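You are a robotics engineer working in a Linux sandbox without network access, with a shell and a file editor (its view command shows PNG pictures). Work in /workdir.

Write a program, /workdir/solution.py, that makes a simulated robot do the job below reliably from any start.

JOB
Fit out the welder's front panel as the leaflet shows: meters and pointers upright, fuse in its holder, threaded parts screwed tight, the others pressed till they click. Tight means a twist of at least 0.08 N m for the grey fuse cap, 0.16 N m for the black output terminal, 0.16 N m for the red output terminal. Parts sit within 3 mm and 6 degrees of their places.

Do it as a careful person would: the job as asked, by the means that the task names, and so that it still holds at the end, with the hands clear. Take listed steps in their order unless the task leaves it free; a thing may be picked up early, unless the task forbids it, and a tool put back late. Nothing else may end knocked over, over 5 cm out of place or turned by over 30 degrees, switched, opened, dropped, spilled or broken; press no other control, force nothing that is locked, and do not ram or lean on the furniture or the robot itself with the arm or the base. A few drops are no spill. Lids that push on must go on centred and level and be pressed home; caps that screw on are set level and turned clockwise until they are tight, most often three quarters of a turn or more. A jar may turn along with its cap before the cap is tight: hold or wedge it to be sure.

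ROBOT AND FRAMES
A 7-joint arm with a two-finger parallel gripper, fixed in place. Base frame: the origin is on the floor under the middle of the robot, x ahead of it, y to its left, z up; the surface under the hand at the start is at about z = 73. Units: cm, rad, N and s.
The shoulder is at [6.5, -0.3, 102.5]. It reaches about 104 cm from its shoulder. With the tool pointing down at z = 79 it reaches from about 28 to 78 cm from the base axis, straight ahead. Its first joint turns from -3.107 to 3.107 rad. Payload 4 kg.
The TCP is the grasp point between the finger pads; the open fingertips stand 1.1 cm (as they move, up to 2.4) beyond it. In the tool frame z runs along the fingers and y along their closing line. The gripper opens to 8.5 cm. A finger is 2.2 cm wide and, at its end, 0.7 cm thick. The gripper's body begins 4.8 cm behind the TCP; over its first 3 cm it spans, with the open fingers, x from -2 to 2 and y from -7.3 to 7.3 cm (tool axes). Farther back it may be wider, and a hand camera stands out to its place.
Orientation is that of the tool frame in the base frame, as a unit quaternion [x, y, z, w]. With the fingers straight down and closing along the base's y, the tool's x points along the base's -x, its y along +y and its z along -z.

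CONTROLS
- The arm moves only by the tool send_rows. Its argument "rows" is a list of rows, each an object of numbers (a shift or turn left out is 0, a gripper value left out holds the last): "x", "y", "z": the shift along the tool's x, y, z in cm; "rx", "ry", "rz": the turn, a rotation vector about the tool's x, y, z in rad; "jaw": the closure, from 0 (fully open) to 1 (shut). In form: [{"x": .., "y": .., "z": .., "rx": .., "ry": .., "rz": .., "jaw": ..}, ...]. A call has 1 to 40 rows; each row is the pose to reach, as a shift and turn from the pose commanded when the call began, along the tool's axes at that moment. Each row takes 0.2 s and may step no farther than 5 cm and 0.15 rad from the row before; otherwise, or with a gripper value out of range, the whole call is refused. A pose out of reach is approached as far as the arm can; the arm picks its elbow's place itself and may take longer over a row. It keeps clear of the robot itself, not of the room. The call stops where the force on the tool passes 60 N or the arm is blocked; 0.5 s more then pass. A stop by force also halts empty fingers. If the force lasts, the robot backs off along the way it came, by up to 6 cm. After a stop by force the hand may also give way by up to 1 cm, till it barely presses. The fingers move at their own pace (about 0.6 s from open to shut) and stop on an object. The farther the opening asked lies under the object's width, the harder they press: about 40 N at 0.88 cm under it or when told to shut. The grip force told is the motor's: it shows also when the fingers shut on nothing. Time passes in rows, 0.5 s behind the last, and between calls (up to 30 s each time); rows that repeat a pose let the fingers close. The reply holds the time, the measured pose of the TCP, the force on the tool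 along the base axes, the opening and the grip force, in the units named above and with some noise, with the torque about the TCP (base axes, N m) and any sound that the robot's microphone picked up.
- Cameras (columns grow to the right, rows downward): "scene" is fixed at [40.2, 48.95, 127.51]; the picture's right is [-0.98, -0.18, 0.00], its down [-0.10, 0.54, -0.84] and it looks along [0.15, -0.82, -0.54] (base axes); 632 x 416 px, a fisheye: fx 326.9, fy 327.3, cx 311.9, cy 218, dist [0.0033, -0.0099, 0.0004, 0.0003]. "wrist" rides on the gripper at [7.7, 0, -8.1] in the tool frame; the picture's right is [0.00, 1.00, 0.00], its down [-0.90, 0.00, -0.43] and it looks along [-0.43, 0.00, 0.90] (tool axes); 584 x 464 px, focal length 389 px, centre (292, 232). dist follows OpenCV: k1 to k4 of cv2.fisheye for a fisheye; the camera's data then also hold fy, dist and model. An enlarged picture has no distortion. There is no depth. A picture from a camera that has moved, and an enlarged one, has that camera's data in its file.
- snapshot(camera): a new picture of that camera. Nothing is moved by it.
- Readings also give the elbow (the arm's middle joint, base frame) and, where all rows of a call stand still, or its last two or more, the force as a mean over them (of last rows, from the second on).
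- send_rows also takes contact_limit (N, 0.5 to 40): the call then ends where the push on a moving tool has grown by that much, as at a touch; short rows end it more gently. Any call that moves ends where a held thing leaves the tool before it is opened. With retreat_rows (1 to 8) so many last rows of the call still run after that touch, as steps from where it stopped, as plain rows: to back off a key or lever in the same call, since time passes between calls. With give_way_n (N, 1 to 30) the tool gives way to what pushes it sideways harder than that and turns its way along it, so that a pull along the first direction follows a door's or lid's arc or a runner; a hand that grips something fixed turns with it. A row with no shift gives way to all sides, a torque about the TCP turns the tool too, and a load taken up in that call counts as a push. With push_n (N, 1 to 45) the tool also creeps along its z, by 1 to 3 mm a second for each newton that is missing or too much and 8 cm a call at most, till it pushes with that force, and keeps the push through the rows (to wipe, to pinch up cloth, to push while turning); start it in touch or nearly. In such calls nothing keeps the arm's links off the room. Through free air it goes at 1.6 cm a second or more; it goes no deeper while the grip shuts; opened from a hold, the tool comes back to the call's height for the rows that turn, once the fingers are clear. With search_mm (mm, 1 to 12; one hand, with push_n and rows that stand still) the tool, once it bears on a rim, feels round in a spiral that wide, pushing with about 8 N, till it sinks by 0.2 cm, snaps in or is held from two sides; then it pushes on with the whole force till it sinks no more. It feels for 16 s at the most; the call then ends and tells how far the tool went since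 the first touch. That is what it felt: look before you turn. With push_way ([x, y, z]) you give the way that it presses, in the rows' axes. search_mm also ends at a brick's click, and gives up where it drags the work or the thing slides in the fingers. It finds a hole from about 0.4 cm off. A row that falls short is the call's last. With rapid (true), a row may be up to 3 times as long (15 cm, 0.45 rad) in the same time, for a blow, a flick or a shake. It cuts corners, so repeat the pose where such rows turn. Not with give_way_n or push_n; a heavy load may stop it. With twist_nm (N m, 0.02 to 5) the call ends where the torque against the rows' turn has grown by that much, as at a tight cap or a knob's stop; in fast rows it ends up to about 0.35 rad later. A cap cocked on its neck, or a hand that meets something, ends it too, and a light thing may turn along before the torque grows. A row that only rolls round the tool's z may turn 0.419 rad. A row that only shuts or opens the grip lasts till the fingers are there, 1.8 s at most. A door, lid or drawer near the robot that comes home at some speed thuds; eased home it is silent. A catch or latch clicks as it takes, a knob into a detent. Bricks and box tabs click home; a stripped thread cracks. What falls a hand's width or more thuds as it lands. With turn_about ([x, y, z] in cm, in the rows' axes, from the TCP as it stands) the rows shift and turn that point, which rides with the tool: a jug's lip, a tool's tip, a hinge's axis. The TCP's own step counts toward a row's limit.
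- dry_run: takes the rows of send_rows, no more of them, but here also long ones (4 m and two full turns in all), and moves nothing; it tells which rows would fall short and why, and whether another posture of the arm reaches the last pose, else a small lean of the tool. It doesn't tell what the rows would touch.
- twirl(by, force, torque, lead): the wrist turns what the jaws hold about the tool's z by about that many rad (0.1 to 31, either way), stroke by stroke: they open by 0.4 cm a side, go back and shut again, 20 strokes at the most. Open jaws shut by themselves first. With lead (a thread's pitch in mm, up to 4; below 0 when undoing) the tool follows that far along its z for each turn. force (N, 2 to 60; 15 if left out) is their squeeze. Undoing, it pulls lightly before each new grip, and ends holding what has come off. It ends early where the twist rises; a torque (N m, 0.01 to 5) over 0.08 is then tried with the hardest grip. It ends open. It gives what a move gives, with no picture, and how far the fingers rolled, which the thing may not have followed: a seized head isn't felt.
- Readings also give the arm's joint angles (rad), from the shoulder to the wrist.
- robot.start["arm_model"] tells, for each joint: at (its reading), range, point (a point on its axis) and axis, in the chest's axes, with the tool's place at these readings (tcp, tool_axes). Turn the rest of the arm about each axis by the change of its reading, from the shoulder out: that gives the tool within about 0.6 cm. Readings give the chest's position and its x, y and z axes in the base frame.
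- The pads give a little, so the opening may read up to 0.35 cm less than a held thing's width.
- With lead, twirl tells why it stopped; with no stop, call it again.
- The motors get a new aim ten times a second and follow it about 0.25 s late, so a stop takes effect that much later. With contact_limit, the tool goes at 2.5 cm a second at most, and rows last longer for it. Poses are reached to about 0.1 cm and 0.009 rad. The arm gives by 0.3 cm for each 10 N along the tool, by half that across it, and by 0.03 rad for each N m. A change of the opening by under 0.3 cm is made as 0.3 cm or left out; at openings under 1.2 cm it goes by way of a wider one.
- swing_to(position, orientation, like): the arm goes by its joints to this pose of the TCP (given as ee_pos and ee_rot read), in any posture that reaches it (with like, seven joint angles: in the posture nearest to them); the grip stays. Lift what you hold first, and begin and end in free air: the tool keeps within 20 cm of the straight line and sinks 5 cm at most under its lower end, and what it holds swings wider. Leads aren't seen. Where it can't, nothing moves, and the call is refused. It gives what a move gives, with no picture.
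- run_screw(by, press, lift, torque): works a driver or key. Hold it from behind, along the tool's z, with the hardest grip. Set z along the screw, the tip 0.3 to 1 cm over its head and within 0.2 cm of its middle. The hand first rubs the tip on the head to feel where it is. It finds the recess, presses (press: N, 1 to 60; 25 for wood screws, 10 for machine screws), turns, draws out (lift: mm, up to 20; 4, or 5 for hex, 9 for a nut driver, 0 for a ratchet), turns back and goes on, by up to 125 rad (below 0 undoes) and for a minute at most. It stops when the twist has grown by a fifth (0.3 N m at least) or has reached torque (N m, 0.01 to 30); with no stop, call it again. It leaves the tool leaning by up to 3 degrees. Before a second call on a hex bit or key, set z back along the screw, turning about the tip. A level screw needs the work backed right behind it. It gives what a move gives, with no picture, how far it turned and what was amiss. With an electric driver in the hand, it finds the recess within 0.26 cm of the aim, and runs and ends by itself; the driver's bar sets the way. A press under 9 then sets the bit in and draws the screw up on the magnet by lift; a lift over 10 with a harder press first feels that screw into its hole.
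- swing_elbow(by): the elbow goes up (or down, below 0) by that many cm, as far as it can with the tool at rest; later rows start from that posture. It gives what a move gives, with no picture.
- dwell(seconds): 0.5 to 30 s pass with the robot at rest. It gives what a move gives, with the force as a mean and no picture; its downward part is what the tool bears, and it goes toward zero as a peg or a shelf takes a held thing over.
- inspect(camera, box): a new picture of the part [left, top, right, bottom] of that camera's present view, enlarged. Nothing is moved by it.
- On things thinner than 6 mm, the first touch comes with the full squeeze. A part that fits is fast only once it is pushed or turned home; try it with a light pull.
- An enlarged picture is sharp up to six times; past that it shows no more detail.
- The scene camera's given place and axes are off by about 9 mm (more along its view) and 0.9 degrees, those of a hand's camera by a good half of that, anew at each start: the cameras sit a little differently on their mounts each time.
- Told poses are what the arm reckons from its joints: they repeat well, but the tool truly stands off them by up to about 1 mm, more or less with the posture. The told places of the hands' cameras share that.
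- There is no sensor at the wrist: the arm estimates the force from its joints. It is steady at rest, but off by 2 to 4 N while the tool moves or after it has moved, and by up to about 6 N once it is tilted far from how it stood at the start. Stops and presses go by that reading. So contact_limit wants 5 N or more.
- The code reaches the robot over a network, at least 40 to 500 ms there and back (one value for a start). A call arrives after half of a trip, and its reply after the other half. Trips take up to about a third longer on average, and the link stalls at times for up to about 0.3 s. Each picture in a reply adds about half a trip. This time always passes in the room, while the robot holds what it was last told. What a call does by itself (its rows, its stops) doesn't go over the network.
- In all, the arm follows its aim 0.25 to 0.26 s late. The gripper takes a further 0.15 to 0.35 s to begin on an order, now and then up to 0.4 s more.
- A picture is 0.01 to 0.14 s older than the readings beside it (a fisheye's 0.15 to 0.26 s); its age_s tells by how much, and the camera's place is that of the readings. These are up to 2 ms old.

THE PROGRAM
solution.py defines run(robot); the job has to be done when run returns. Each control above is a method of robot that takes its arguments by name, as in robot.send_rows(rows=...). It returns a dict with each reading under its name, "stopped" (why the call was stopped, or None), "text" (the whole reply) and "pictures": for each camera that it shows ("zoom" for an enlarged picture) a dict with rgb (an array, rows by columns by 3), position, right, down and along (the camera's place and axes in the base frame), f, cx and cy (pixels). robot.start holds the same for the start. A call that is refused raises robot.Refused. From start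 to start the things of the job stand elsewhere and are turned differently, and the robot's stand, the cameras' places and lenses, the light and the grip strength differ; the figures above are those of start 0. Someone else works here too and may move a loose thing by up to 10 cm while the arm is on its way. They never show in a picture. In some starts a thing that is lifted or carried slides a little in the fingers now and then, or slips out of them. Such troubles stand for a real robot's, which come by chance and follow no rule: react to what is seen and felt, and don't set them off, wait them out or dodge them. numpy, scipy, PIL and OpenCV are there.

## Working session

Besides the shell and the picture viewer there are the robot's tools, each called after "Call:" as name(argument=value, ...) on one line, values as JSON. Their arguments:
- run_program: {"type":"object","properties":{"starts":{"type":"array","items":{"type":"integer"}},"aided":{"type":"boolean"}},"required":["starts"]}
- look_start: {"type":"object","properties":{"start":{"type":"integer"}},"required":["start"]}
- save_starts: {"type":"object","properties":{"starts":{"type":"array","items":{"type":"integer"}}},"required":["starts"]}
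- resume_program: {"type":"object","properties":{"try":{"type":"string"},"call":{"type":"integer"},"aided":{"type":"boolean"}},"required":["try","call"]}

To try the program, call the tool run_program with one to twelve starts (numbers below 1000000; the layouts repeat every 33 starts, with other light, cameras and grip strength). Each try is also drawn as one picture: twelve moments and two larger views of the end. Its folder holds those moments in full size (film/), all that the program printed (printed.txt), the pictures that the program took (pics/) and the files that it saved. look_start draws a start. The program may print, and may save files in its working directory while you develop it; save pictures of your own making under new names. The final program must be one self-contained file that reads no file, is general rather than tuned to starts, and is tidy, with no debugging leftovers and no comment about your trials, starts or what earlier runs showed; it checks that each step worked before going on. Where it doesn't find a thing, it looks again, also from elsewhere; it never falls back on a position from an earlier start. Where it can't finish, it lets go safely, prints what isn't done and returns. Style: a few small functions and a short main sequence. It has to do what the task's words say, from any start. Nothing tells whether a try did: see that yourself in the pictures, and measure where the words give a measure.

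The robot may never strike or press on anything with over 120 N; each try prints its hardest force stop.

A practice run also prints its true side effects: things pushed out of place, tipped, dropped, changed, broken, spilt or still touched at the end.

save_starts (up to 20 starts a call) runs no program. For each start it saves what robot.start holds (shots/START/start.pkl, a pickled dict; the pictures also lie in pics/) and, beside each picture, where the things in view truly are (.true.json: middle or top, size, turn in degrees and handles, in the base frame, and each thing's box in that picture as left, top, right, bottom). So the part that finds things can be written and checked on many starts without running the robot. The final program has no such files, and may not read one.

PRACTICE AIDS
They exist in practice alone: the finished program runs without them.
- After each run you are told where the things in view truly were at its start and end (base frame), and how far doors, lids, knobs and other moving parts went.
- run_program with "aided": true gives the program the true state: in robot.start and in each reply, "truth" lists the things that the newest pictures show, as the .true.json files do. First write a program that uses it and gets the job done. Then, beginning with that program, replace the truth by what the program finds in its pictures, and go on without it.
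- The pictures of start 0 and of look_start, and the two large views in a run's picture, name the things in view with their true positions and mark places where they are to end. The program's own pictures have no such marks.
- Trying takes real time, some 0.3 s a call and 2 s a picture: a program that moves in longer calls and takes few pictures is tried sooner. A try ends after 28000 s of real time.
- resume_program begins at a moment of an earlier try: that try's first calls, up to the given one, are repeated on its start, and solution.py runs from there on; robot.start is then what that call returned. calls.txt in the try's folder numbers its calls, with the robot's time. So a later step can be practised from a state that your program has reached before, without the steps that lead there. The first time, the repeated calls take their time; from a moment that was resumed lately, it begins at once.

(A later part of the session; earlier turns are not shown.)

View /workdir/view/wrist0.jpg

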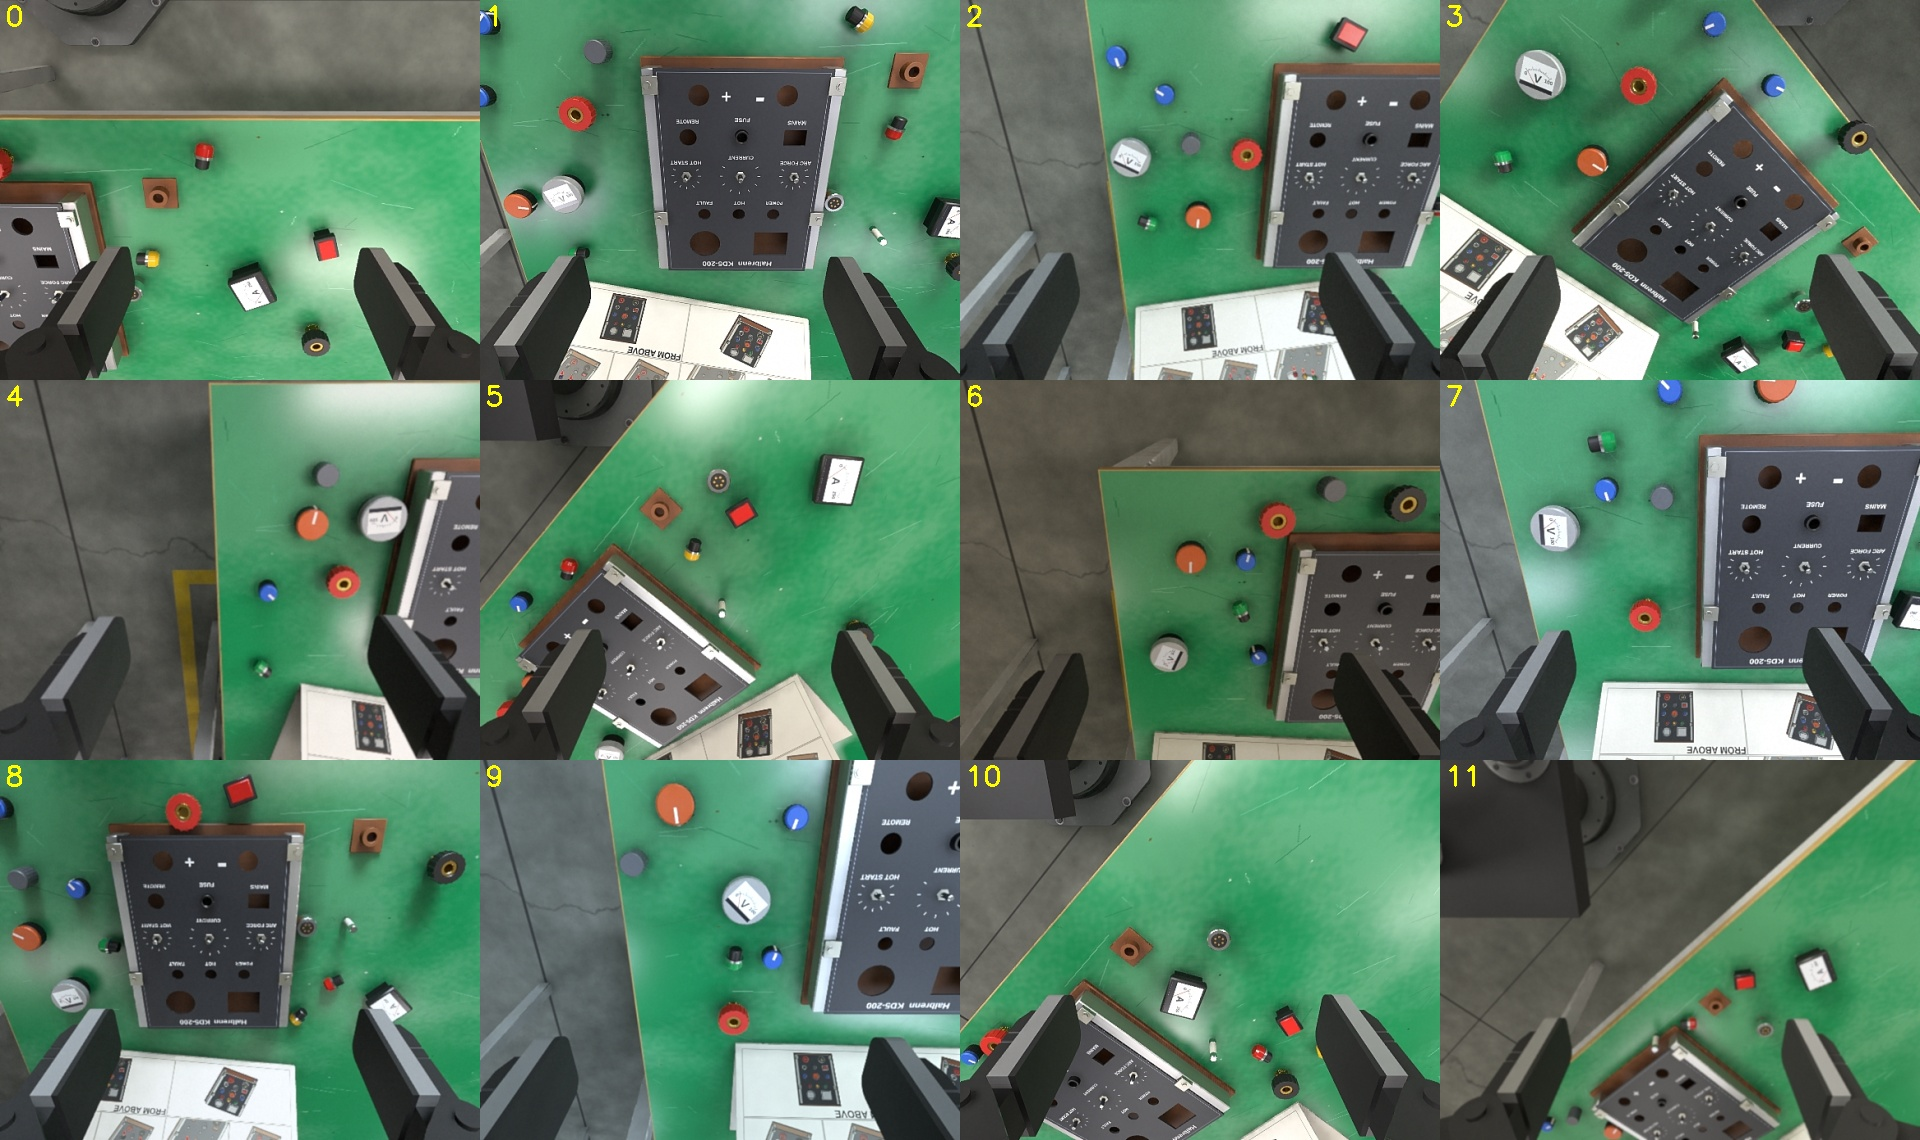

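View /workdir/view/wrist1.jpg

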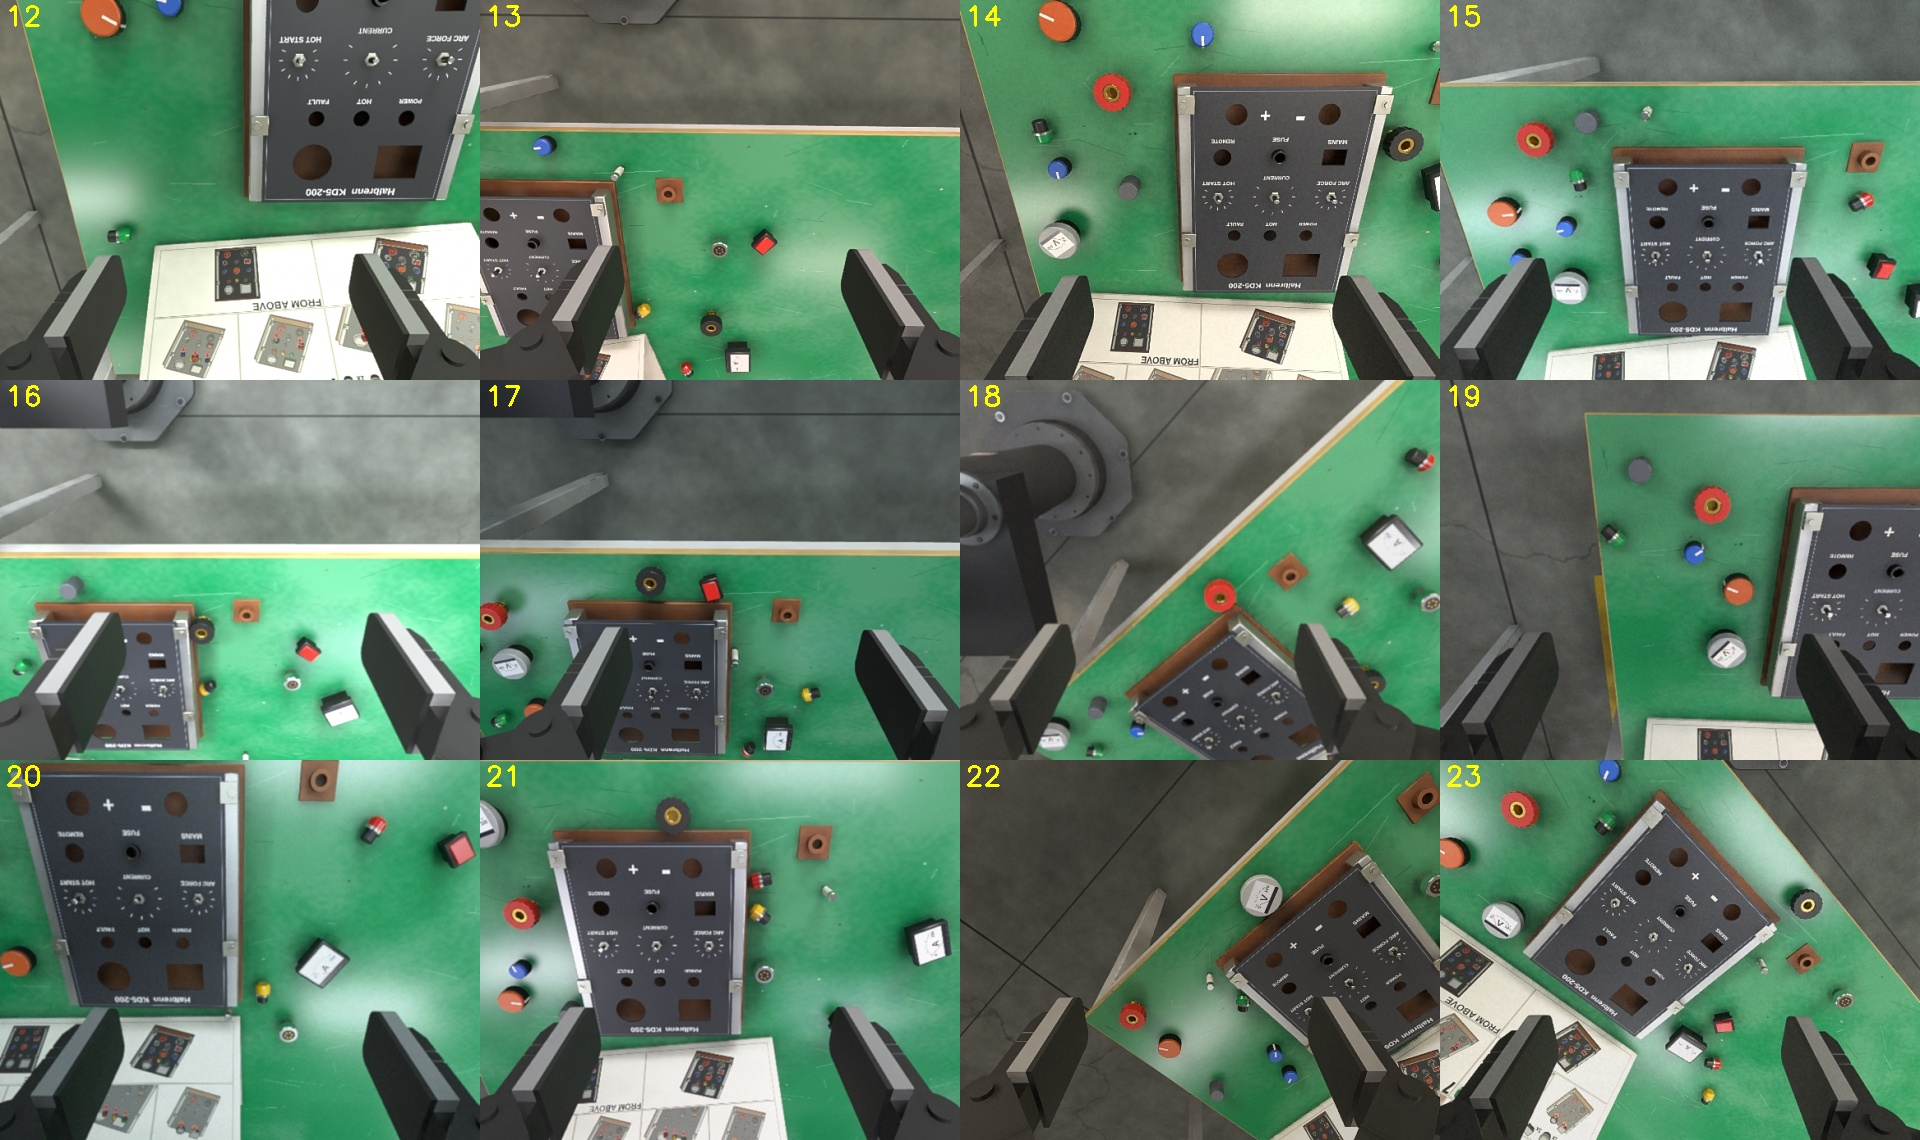

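View /workdir/view/wrist2.jpg

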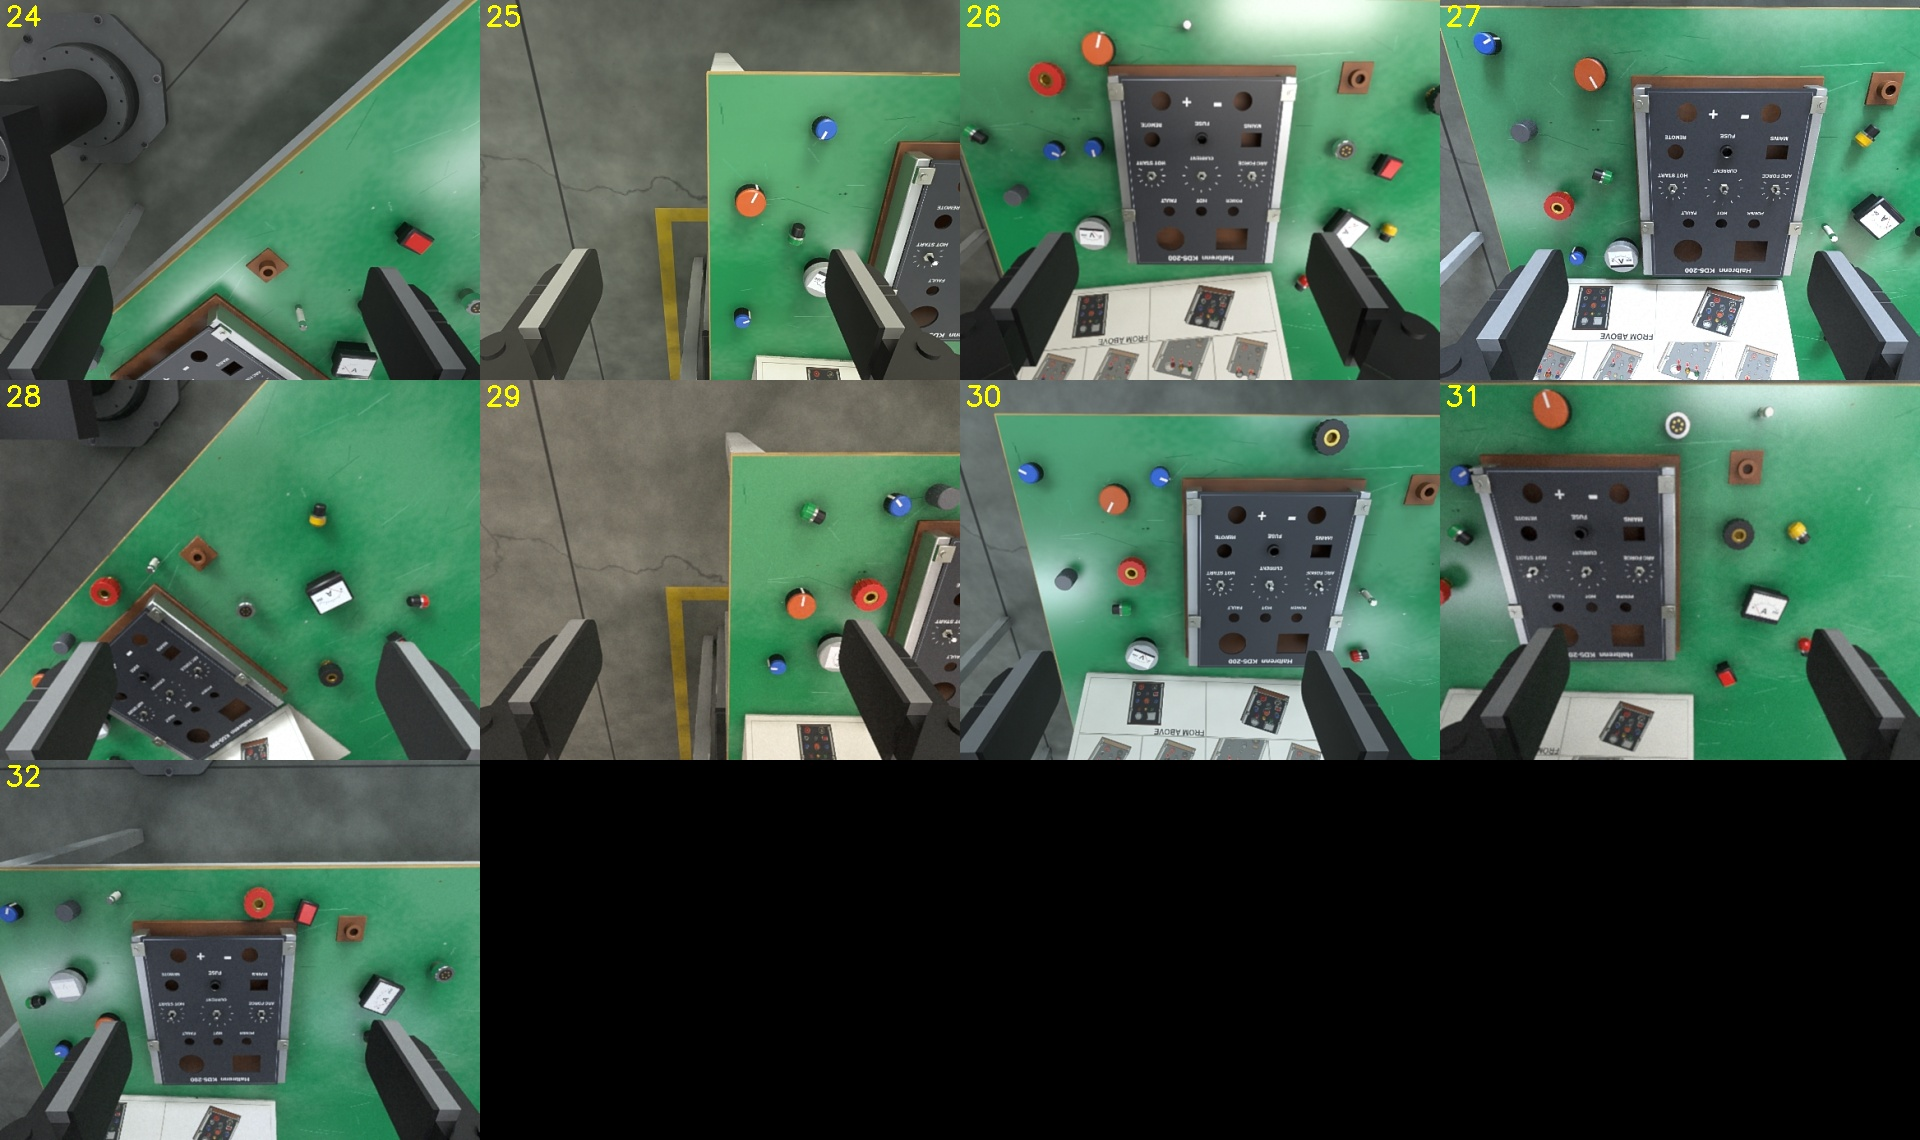

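```bash
cd /workdir; python3 -c "
import json,collections
D=collections.defaultdict(list)
for i in range(33):
    T={}
    for c in ['scene','wrist']:
        t=json.load(open(f'shots/{i}/pics/000_{c}.true.json'))
        for th in t['things']:
            T[(th['name'],tuple(th['centre']))]=th
    print(i,len(T),end='; ')
    for (n,c),th in T.items(): D[n].append((i,th))
import numpy as np
print()
for n,l in D.items():
    c=np.array([t['centre'] for i,t in l]); r=np.hypot(c[:,0],c[:,1]); a=np.degrees(np.arctan2(c[:,1],c[:,0]))
    print(n,len(l),set(tuple(t['size']) for i,t in l),set(t['tilt'] for i,t in l),'z',c[:,2].min(),c[:,2].max(),'r',r.min().round(),r.max().round(),'a',a.min().round(),a.max().round(), set(k for i,t in l for k in t))
"
```

```text
0 15; 1 15; 2 13; 3 14; 4 14; 5 15; 6 14; 7 15; 8 15; 9 13; 10 15; 11 15; 12 15; 13 13; 14 16; 15 15; 16 15; 17 15; 18 14; 19 13; 20 16; 21 15; 22 15; 23 13; 24 15; 25 13; 26 15; 27 15; 28 15; 29 14; 30 14; 31 15; 32 15; 
panel fuse 29 {(1.0, 1.0, 3.8)} {0, 90} z 73.5 74.9 r 32.0 85.0 a -24.0 72.0 {'centre', 'yaw', 'size', 'tilt', 'foot_top_z', 'name', 'box'}
square ammeter 33 {(5.6, 4.8, 3.0)} {0} z 74.5 74.5 r 51.0 88.0 a -20.0 91.0 {'centre', 'yaw', 'size', 'tilt', 'foot_top_z', 'name', 'box'}
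round voltmeter 33 {(5.2, 5.2, 3.0)} {0} z 74.5 74.5 r 35.0 84.0 a -60.0 33.0 {'centre', 'yaw', 'size', 'tilt', 'foot_top_z', 'name', 'box'}
green pilot light 32 {(2.2, 2.2, 2.8)} {96, 90} z 74.1 74.1 r 35.0 78.0 a -55.0 40.0 {'centre', 'yaw', 'size', 'tilt', 'foot_top_z', 'name', 'box'}
yellow pilot light 32 {(2.2, 2.2, 2.8)} {96} z 74.1 74.1 r 40.0 93.0 a -14.0 83.0 {'centre', 'yaw', 'size', 'tilt', 'foot_top_z', 'name', 'box'}
red pilot light 33 {(2.2, 2.2, 2.8)} {96, 94} z 74.1 74.1 r 39.0 91.0 a -15.0 99.0 {'centre', 'yaw', 'size', 'tilt', 'foot_top_z', 'name', 'box'}
large orange knob 33 {(3.8, 3.8, 2.0)} {0} z 74.0 74.0 r 36.0 76.0 a -57.0 40.0 {'centre', 'yaw', 'size', 'tilt', 'foot_top_z', 'name', 'box'}
small blue knob 64 {(2.4, 2.4, 2.0)} {0} z 74.0 74.0 r 34.0 82.0 a -52.0 47.0 {'centre', 'yaw', 'size', 'tilt', 'foot_top_z', 'name', 'box'}
red mains rocker 33 {(3.3, 2.6, 3.0)} {0} z 74.5 74.5 r 38.0 92.0 a -16.0 86.0 {'centre', 'yaw', 'size', 'tilt', 'foot_top_z', 'name', 'box'}
remote receptacle 33 {(2.8, 2.8, 2.6)} {0} z 74.3 74.3 r 38.0 101.0 a -12.0 85.0 {'centre', 'yaw', 'size', 'tilt', 'foot_top_z', 'name', 'box'}
grey fuse cap 32 {(2.5, 2.5, 2.6)} {0} z 74.3 74.3 r 32.0 85.0 a -61.0 47.0 {'centre', 'yaw', 'size', 'tilt', 'foot_top_z', 'name', 'box'}
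black output terminal 33 {(3.8, 3.8, 3.2)} {0} z 74.6 74.6 r 32.0 91.0 a -19.0 74.0 {'centre', 'yaw', 'size', 'tilt', 'foot_top_z', 'name', 'box'}
red output terminal 33 {(3.8, 3.8, 3.2)} {0} z 74.6 74.6 r 35.0 75.0 a -55.0 83.0 {'centre', 'yaw', 'size', 'tilt', 'foot_top_z', 'name', 'box'}
fuse stand 22 {(4.0, 4.0, 1.6)} {0} z 73.8 73.8 r 42.0 63.0 a -7.0 87.0 {'centre', 'yaw', 'size', 'tilt', 'foot_top_z', 'name', 'box'}
panel leaflet 4 {(42.0, 19.3, 26.5)} {0} z 86.3 86.3 r 79.0 85.0 a -5.0 7.0 {'centre', 'yaw', 'size', 'tilt', 'foot_top_z', 'name', 'box'}
```

```bash
cd /workdir; python3 -c "
import json,collections, numpy as np
for i in range(33):
    T={}
    for c in ['scene','wrist']:
        t=json.load(open(f'shots/{i}/pics/000_{c}.true.json'))
        for th in t['things']:
            T[(th['name'],tuple(th['centre']))]=th
    s=''
    for (n,c),th in T.items():
        if n in('fuse stand','panel leaflet','panel fuse'): s+=f' {n} {c} yaw {th[\"yaw\"]} t{th[\"tilt\"]};'
    far=[(n,c,round(np.hypot(c[0]-6,c[1]))) for (n,c) in T if np.hypot(c[0]-6,c[1])>77 and n!='panel leaflet']
    print(i,s,far)
"
cat > solution.py <<'E'
import numpy as np, pickle
from scipy.spatial.transform import Rotation as Rot
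def run(robot):
    s=robot.start
    print([m for m in dir(robot) if not m.startswith('_')])
    print(s.get('truth'))
    def look(p,tilt,yaw=0):
        R=Rot.from_euler('z',yaw,degrees=True)*Rot.from_euler('y',-tilt,degrees=True)*Rot.from_quat([0,1,0,0])
        try:
            r=robot.swing_to(position=list(p),orientation=list(R.as_quat()))
            print(r['text'])
        except robot.Refused as e:
            print('refused',e)
        r=robot.snapshot(camera='wrist')
        print(r['text'])
    look([56,-1,103],35)
    for box in ([100,60,300,220],[280,60,480,220],[100,180,300,340],[280,180,480,340]):
        r=robot.inspect(camera='wrist',box=box)
        print(r['text'],{k:(v if k!='rgb' else v.shape) for k,v in r['pictures']['zoom'].items()})
    r=robot.send_rows(rows=[{'z':-1}])
    print(r['text'],r.keys(),r['pictures'].keys())
E
```

```text
0  panel fuse (31.5, 3.6, 74.9) yaw -153.0 t0; fuse stand (37.0, 32.5, 73.8) yaw -90.0 t0; []
1  panel fuse (64.6, 23.1, 74.9) yaw -175.0 t0; fuse stand (42.0, 22.5, 73.8) yaw -90.0 t0; []
2  [('yellow pilot light', (71.4, 46.9, 74.1), 80)]
3  panel fuse (68.7, -31.1, 74.9) yaw 2.0 t0; []
4  panel fuse (51.7, 27.8, 74.9) yaw 78.0 t0; [('yellow pilot light', (81.1, 45.0, 74.1), 88)]
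5  panel fuse (38.1, 42.9, 74.9) yaw 46.0 t0; fuse stand (24.4, 35.0, 73.8) yaw -45.0 t0; []
6  panel fuse (48.2, 24.0, 74.9) yaw 120.0 t0; [('yellow pilot light', (80.8, 35.5, 74.1), 83)]
7  panel fuse (51.9, 19.2, 73.5) yaw 50.0 t90; panel leaflet (85.4, -2.7, 86.3) yaw -91.0 t0; [('black output terminal', (80.1, 33.6, 74.6), 81)]
8  panel fuse (53.2, 26.4, 74.9) yaw 134.0 t0; fuse stand (42.0, 27.5, 73.8) yaw -90.0 t0; []
9  [('red pilot light', (75.3, 39.3, 74.1), 80)]
10  panel fuse (46.9, 38.5, 74.9) yaw 23.0 t0; fuse stand (31.5, 27.9, 73.8) yaw -45.0 t0; []
11  panel fuse (38.6, 32.0, 74.9) yaw 143.0 t0; fuse stand (31.4, 42.1, 73.8) yaw -45.0 t0; [('round voltmeter', (76.4, 34.9, 74.5), 79), ('yellow pilot light', (53.1, 63.4, 74.1), 79)]
12  panel fuse (46.0, 27.0, 74.9) yaw -166.0 t0; panel leaflet (80.8, 10.1, 86.3) yaw -85.0 t0; [('yellow pilot light', (68.8, 50.6, 74.1), 81)]
13  panel fuse (43.5, 15.7, 74.9) yaw -127.0 t0; fuse stand (47.0, 22.5, 73.8) yaw -90.0 t0; [('square ammeter', (81.7, 33.8, 74.5), 83), ('red pilot light', (86.5, 23.9, 74.1), 84)]
14  panel fuse (37.8, 34.2, 74.9) yaw -117.0 t0; fuse stand (42.0, 37.5, 73.8) yaw -90.0 t0; panel leaflet (83.6, 8.1, 86.3) yaw -93.0 t0; [('yellow pilot light', (77.1, 33.4, 74.1), 79), ('red mains rocker', (66.2, 56.1, 74.5), 82)]
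15  panel fuse (45.9, -4.8, 74.9) yaw -62.0 t0; fuse stand (52.0, 22.5, 73.8) yaw -90.0 t0; [('square ammeter', (74.4, 36.8, 74.5), 78), ('black output terminal', (87.7, 25.9, 74.6), 86)]
16  panel fuse (75.8, 37.6, 74.9) yaw -123.0 t0; fuse stand (42.0, 37.5, 73.8) yaw -90.0 t0; [('panel fuse', (75.8, 37.6, 74.9), 79), ('square ammeter', (61.4, 53.9, 74.5), 77), ('red pilot light', (80.2, 42.5, 74.1), 86)]
17  panel fuse (49.3, 40.1, 74.9) yaw -121.0 t0; fuse stand (42.0, 47.5, 73.8) yaw -90.0 t0; [('square ammeter', (66.7, 47.9, 74.5), 77), ('red pilot light', (71.7, 43.1, 74.1), 79)]
18  fuse stand (3.2, 56.2, 73.8) yaw -45.0 t0; [('red mains rocker', (27.1, 85.7, 74.5), 88)]
19  [('remote receptacle', (72.9, 44.3, 74.3), 80), ('black output terminal', (78.7, 32.1, 74.6), 79)]
20  panel fuse (66.3, 12.5, 74.9) yaw 13.0 t0; fuse stand (37.0, 22.5, 73.8) yaw -90.0 t0; panel leaflet (78.6, -6.6, 86.3) yaw -89.0 t0; []
21  panel fuse (57.9, 29.6, 74.9) yaw 101.0 t0; fuse stand (52.0, 27.5, 73.8) yaw -90.0 t0; [('red mains rocker', (79.1, 34.7, 74.5), 81)]
22  panel fuse (62.3, -3.6, 74.9) yaw -117.0 t0; fuse stand (38.5, 20.9, 73.8) yaw -45.0 t0; [('grey fuse cap', (85.4, -2.1, 74.3), 79)]
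23  panel fuse (52.9, -13.6, 74.9) yaw -150.0 t0; fuse stand (52.7, -6.7, 73.8) yaw -135.0 t0; [('yellow pilot light', (82.3, -20.6, 74.1), 79)]
24  panel fuse (17.4, 53.9, 74.9) yaw -107.0 t0; fuse stand (10.2, 49.1, 73.8) yaw -45.0 t0; [('yellow pilot light', (26.6, 76.2, 74.1), 79), ('remote receptacle', (14.9, 76.6, 74.3), 77)]
25  panel fuse (55.1, 17.4, 74.9) yaw -66.0 t0; []
26  panel fuse (36.0, 10.7, 74.9) yaw 8.0 t0; fuse stand (42.0, 32.5, 73.8) yaw -90.0 t0; []
27  panel fuse (62.5, 29.1, 74.9) yaw 110.0 t0; fuse stand (42.0, 32.5, 73.8) yaw -90.0 t0; [('red mains rocker', (85.2, 34.8, 74.5), 87)]
28  panel fuse (32.4, 28.9, 74.9) yaw -27.0 t0; fuse stand (31.5, 35.0, 73.8) yaw -45.0 t0; [('red mains rocker', (46.3, 66.3, 74.5), 78)]
29  panel fuse (47.8, 21.0, 74.9) yaw -35.0 t0; [('red pilot light', (75.0, 36.1, 74.1), 78), ('remote receptacle', (93.0, 39.7, 74.3), 96)]
30  panel fuse (62.5, 28.0, 74.9) yaw -170.0 t0; [('red mains rocker', (63.0, 52.0, 74.5), 77), ('remote receptacle', (76.5, 51.1, 74.3), 87)]
31  panel fuse (35.9, 23.8, 74.9) yaw 162.0 t0; fuse stand (42.0, 22.5, 73.8) yaw -90.0 t0; []
32  panel fuse (41.5, 4.2, 74.9) yaw 128.0 t0; fuse stand (47.0, 37.5, 73.8) yaw -90.0 t0; [('red pilot light', (72.6, 44.7, 74.1), 80), ('black output terminal', (74.9, 51.3, 74.6), 86)]
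```

Call:
run_program(starts=[1], aided=true)

```text
start 1: the program ran to its end; ended at 5 s after 7 calls; force stops 0; side effects: none; picture: runs/004_start1/film.png
truly, at the start (base frame, cm): panel fuse middle [64.6, 23.1, 74.9], turned -175.0 degrees; square ammeter middle [61.6, 32.6, 74.5], turned -7.0 degrees; round voltmeter middle [57.9, -21.3, 74.5], turned 111.0 degrees; green pilot light middle [68.7, -21.6, 74.1], turned -83.0 degrees; yellow pilot light middle [36.6, 15.2, 74.1], turned 62.0 degrees; red pilot light middle [48.8, 22.3, 74.1], turned -12.0 degrees; large orange knob middle [60.1, -28.4, 74.0], turned -7.0 degrees; small blue knob middle [45.1, -29.1, 74.0], turned 144.0 degrees; small blue knob middle [37.1, -26.3, 74.0], turned 46.0 degrees; red mains rocker middle [73.3, 19.6, 74.5], turned 158.0 degrees; remote receptacle middle [58.9, 15.6, 74.3], turned 139.0 degrees; grey fuse cap middle [40.0, -14.0, 74.3], turned 166.0 degrees; black output terminal middle [70.2, 37.0, 74.6], turned -111.0 degrees; red output terminal middle [46.9, -17.2, 74.6], turned 81.0 degrees; fuse stand middle [42.0, 22.5, 73.8], turned -90.0 degrees
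truly, at the end (base frame, cm): panel fuse middle [64.6, 23.1, 74.9], turned -175.0 degrees; square ammeter middle [61.6, 32.6, 74.5], turned -7.0 degrees; round voltmeter middle [57.9, -21.3, 74.5], turned 111.0 degrees; green pilot light middle [68.7, -21.6, 74.1], turned -83.0 degrees; yellow pilot light middle [36.6, 15.2, 74.1], turned 62.0 degrees; red pilot light middle [48.8, 22.3, 74.1], turned -12.0 degrees; large orange knob middle [60.1, -28.4, 74.0], turned -7.0 degrees; small blue knob middle [45.1, -29.1, 74.0], turned 144.0 degrees; small blue knob middle [37.1, -26.3, 74.0], turned 46.0 degrees; red mains rocker middle [73.3, 19.6, 74.5], turned 158.0 degrees; remote receptacle middle [58.9, 15.6, 74.3], turned 139.0 degrees; grey fuse cap middle [40.0, -14.0, 74.3], turned 166.0 degrees; black output terminal middle [70.2, 37.0, 74.6], turned -111.0 degrees; red output terminal middle [46.9, -17.2, 74.6], turned 81.0 degrees; panel leaflet middle [88.1, -6.9, 86.3], turned -103.0 degrees; fuse stand middle [42.0, 22.5, 73.8], turned -90.0 degrees
17.2, 74.6], 'size': [3.8, 3.8, 3.2], 'yaw': 81.0, 'tilt': 0, 'foot_top_z': [73.0, 76.2]}, {'name': 'fuse stand', 'centre': [42.0, 22.5, 73.8], 'size': [4.0, 4.0, 1.6], 'yaw': -90.0, 'tilt': 0, 'foot_top_z': [73.0, 74.6]}]
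time_s: 3.2
ee_pos: [55.99, -0.96, 103.03]
ee_rot: [-0.003, 0.954, -0.001, 0.299]
wrist_force: [-0.6, 1.9, -1.9]
moment: [-0.36, -0.1, -0.04]
finger_gap: 8.51
gripper_force: 0.1
joint angles: [1.136, 0.49, 1.649, 2.004, -1.059, 0.82, -2.131]
elbow: [15.71, 18.01, 139.32]
chest position: [0.01, 0.02, 102.48]
chest axes: [[1.0, 0.0, 0.0], [0.0, 1.0, 0.0], [0.0, 0.0, 1.0]]
taken
2.90 times; it has an f, cx and cy of its own {'position': array([ 44.89,  -1.01, 105.34]), 'right': array([-0.0027,  1.    , -0.0046]), 'down': array([0.4958, 0.0054, 0.8685]), 'along': array([ 8.685e-01,  1.000e-04, -4.958e-01]), 'f': 1128.5, 'cx': 558.8, 'cy': 498.8, 'age_s': 0.099, 'rgb': (464, 584, 3)}
2.90 times; it has an f, cx and cy of its own {'position': array([ 44.89,  -1.01, 105.34]), 'right': array([-0.0027,  1.    , -0.0047]), 'down': array([0.4959, 0.0054, 0.8684]), 'along': array([ 0.8684,  0.    , -0.4959]), 'f': 1128.5, 'cx': 36.8, 'cy': 498.8, 'age_s': 0.105, 'rgb': (464, 584, 3)}
2.90 times; it has an f, cx and cy of its own {'position': array([ 44.89,  -1.01, 105.34]), 'right': array([-0.0027,  1.    , -0.0048]), 'down': array([0.4959, 0.0055, 0.8684]), 'along': array([ 0.8684,  0.    , -0.4959]), 'f': 1128.5, 'cx': 558.8, 'cy': 150.8, 'age_s': 0.101, 'rgb': (464, 584, 3)}
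2.90 times; it has an f, cx and cy of its own {'position': array([ 44.89,  -1.01, 105.34]), 'right': array([-0.0027,  1.    , -0.0048]), 'down': array([0.496 , 0.0055, 0.8684]), 'along': array([ 8.684e-01, -1.000e-04, -4.960e-01]), 'f': 1128.5, 'cx': 36.8, 'cy': 150.8, 'age_s': 0.107, 'rgb': (464, 584, 3)}
time_s: 4.7
ee_pos: [55.44, -1.07, 103.86]
ee_rot: [-0.002, 0.954, 0.0, 0.3]
wrist_force: [-0.7, 1.6, -0.5]
moment: [-0.21, -0.03, -0.02]
finger_gap: 8.51
gripper_force: 0.0
joint angles: [1.175, 0.48, 1.696, 2.002, -1.031, 0.834, -2.15]
elbow: [14.89, 17.89, 139.52]
joints allow a turn about the tool's z of: [1.047, -5.934]
chest position: [0.01, 0.02, 102.48]
chest axes: [[1.0, 0.0, 0.0], [0.0, 1.0, 0.0], [0.0, 0.0, 1.0]] dict_keys(['stopped', 'text', 'time_s', 'ee_pos', 'ee_rot', 'wrist_force', 'moment', 'finger_gap', 'gripper_force', 'joint angles', 'elbow', "joints allow a turn about the tool's z of", 'chest position', 'chest axes', 'truth', 'pictures']) dict_keys([])
```

```bash
cd /workdir; ls -R runs/004_start1; cat runs/004_start1/calls.txt; head -c 600 runs/004_start1/printed.txt
```

```text
runs/004_start1:
calls.txt
film
film.png
pics
printed.txt
solution.py

runs/004_start1/film:
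00_0s.png
01_0s.png
02_0s.png
03_0s.png
04_0s.png
05_0s.png
06_5s.png
07_5s.png
08_5s.png
09_5s.png
10_5s.png
11_5s.png

runs/004_start1/pics:
000_scene.json
000_scene.png
000_wrist.json
000_wrist.png
002_wrist.json
002_wrist.png
003_zoom.json
003_zoom.png
004_zoom.json
004_zoom.png
005_zoom.json
005_zoom.png
006_zoom.json
006_zoom.png
1 3.2 s swing_to
2 3.3 s snapshot
3 3.4 s inspect
4 3.6 s inspect
5 3.7 s inspect
6 3.8 s inspect
7 4.7 s send_rows
['Refused', 'start']
[{'name': 'panel fuse', 'centre': [64.6, 23.1, 74.9], 'size': [1.0, 1.0, 3.8], 'yaw': -175.0, 'tilt': 0, 'foot_top_z': [73.0, 76.8]}, {'name': 'square ammeter', 'centre': [61.6, 32.6, 74.5], 'size': [5.6, 4.8, 3.0], 'yaw': -7.0, 'tilt': 0, 'foot_top_z': [73.0, 76.0]}, {'name': 'round voltmeter', 'centre': [57.9, -21.3, 74.5], 'size': [5.2, 5.2, 3.0], 'yaw': 111.0, 'tilt': 0, 'foot_top_z': [73.0, 76.0]}, {'name': 'green pilot light', 'centre': [68.7, -21.6, 74.1], 'size': [2.2, 2.2, 2.8], 'yaw': -83.0, 'tilt': 96, 'foot_top_z': [72.9, 75.3]}, {'name': 'yellow pilot light', 
```

View /workdir/runs/004_start1/film.png

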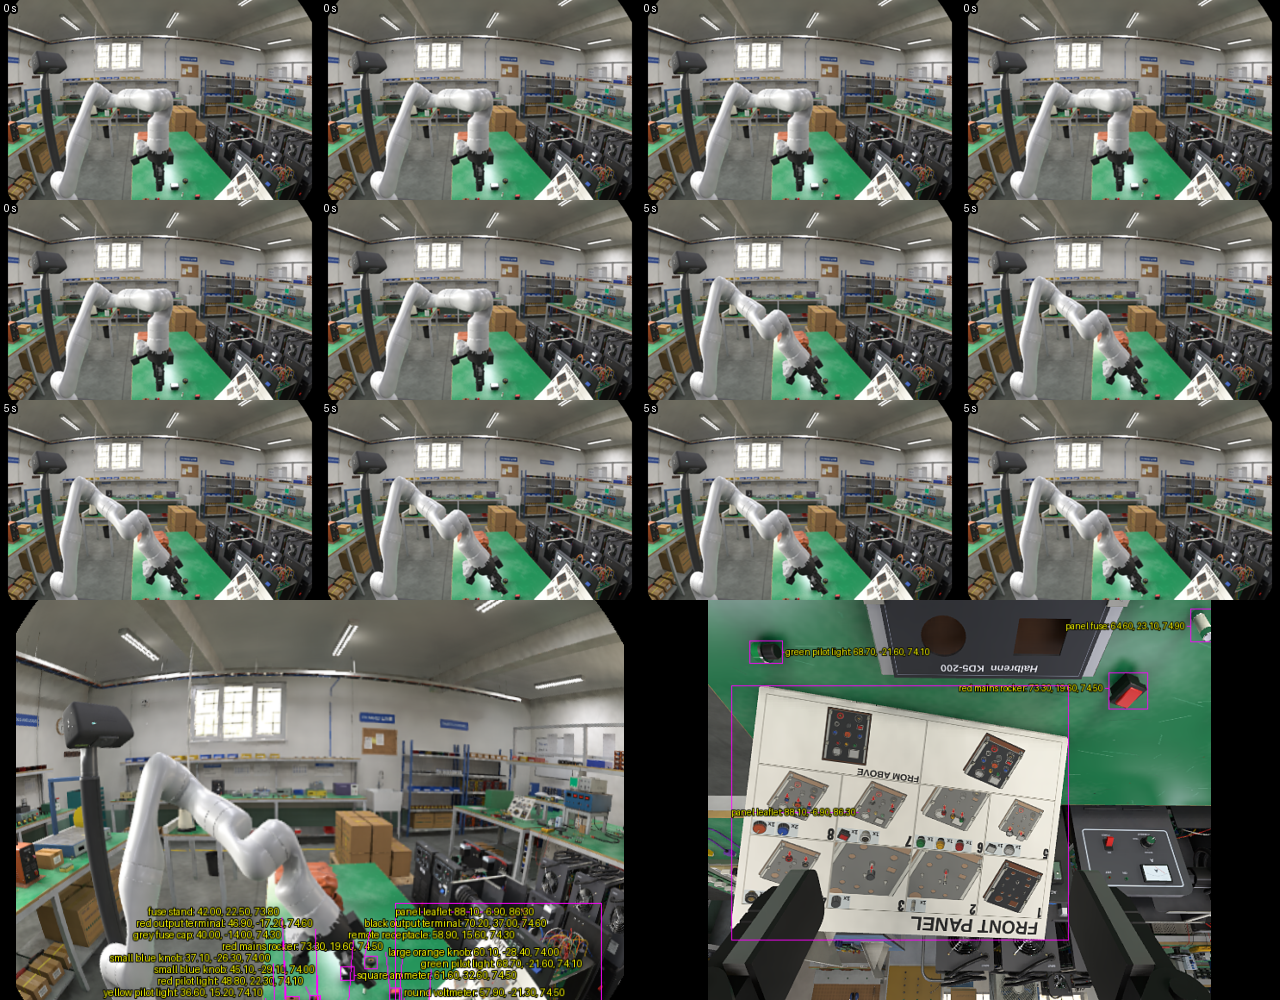

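```bash
cd /workdir; cat > solution.py <<'E'
import numpy as np, pickle
from scipy.spatial.transform import Rotation as Rot
def run(robot):
    s=robot.start
    def look(p,tilt,yaw=0):
        R=Rot.from_euler('z',yaw,degrees=True)*Rot.from_euler('y',-tilt,degrees=True)*Rot.from_quat([0,1,0,0])
        try:
            r=robot.swing_to(position=list(p),orientation=list(R.as_quat()))
        except robot.Refused as e:
            print('refused',e)
        r=robot.snapshot(camera='wrist')
    look([62,-1,103],42,-13)
    for y in (40,140,240):
      for x in (70,220,370):
        r=robot.inspect(camera='wrist',box=[x,y,x+160,y+127])
E
```

```text
(no output)
```

Call:
run_program(starts=[1])

```text
start 1: the program ran to its end; ended at 5 s after 11 calls; force stops 0; side effects: none; picture: runs/005_start1/film.png
truly, at the start (base frame, cm): panel fuse middle [64.6, 23.1, 74.9], turned -175.0 degrees; square ammeter middle [61.6, 32.6, 74.5], turned -7.0 degrees; round voltmeter middle [57.9, -21.3, 74.5], turned 111.0 degrees; green pilot light middle [68.7, -21.6, 74.1], turned -83.0 degrees; yellow pilot light middle [36.6, 15.2, 74.1], turned 62.0 degrees; red pilot light middle [48.8, 22.3, 74.1], turned -12.0 degrees; large orange knob middle [60.1, -28.4, 74.0], turned -7.0 degrees; small blue knob middle [45.1, -29.1, 74.0], turned 144.0 degrees; small blue knob middle [37.1, -26.3, 74.0], turned 46.0 degrees; red mains rocker middle [73.3, 19.6, 74.5], turned 158.0 degrees; remote receptacle middle [58.9, 15.6, 74.3], turned 139.0 degrees; grey fuse cap middle [40.0, -14.0, 74.3], turned 166.0 degrees; black output terminal middle [70.2, 37.0, 74.6], turned -111.0 degrees; red output terminal middle [46.9, -17.2, 74.6], turned 81.0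 degrees; fuse stand middle [42.0, 22.5, 73.8], turned -90.0 degrees
truly, at the end (base frame, cm): panel fuse middle [64.6, 23.1, 74.9], turned -175.0 degrees; square ammeter middle [61.6, 32.6, 74.5], turned -7.0 degrees; round voltmeter middle [57.9, -21.3, 74.5], turned 111.0 degrees; green pilot light middle [68.7, -21.6, 74.1], turned -83.0 degrees; yellow pilot light middle [36.6, 15.2, 74.1], turned 62.0 degrees; red pilot light middle [48.8, 22.3, 74.1], turned -12.0 degrees; large orange knob middle [60.1, -28.4, 74.0], turned -7.0 degrees; small blue knob middle [45.1, -29.1, 74.0], turned 144.0 degrees; small blue knob middle [37.1, -26.3, 74.0], turned 46.0 degrees; red mains rocker middle [73.3, 19.6, 74.5], turned 158.0 degrees; remote receptacle middle [58.9, 15.6, 74.3], turned 139.0 degrees; grey fuse cap middle [40.0, -14.0, 74.3], turned 166.0 degrees; red output terminal middle [46.9, -17.2, 74.6], turned 81.0 degrees; panel leaflet middle [88.1, -6.9, 86.3], turned -103.0 degrees; fuse stand middle [42.0, 22.5, 73.8], turned -90.0 degrees
```

```bash
cd /workdir; python3 -c "
import cv2,numpy as np,glob
f=sorted(glob.glob('runs/005_start1/pics/*zoom.png'))
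im=[cv2.imread(x) for x in f]
g=np.vstack([np.hstack(im[r*3:r*3+3]) for r in range(3)])
cv2.imwrite('view/leaf.jpg',g[::-1,::-1],[1,92])
"
```

```text
(no output)
```

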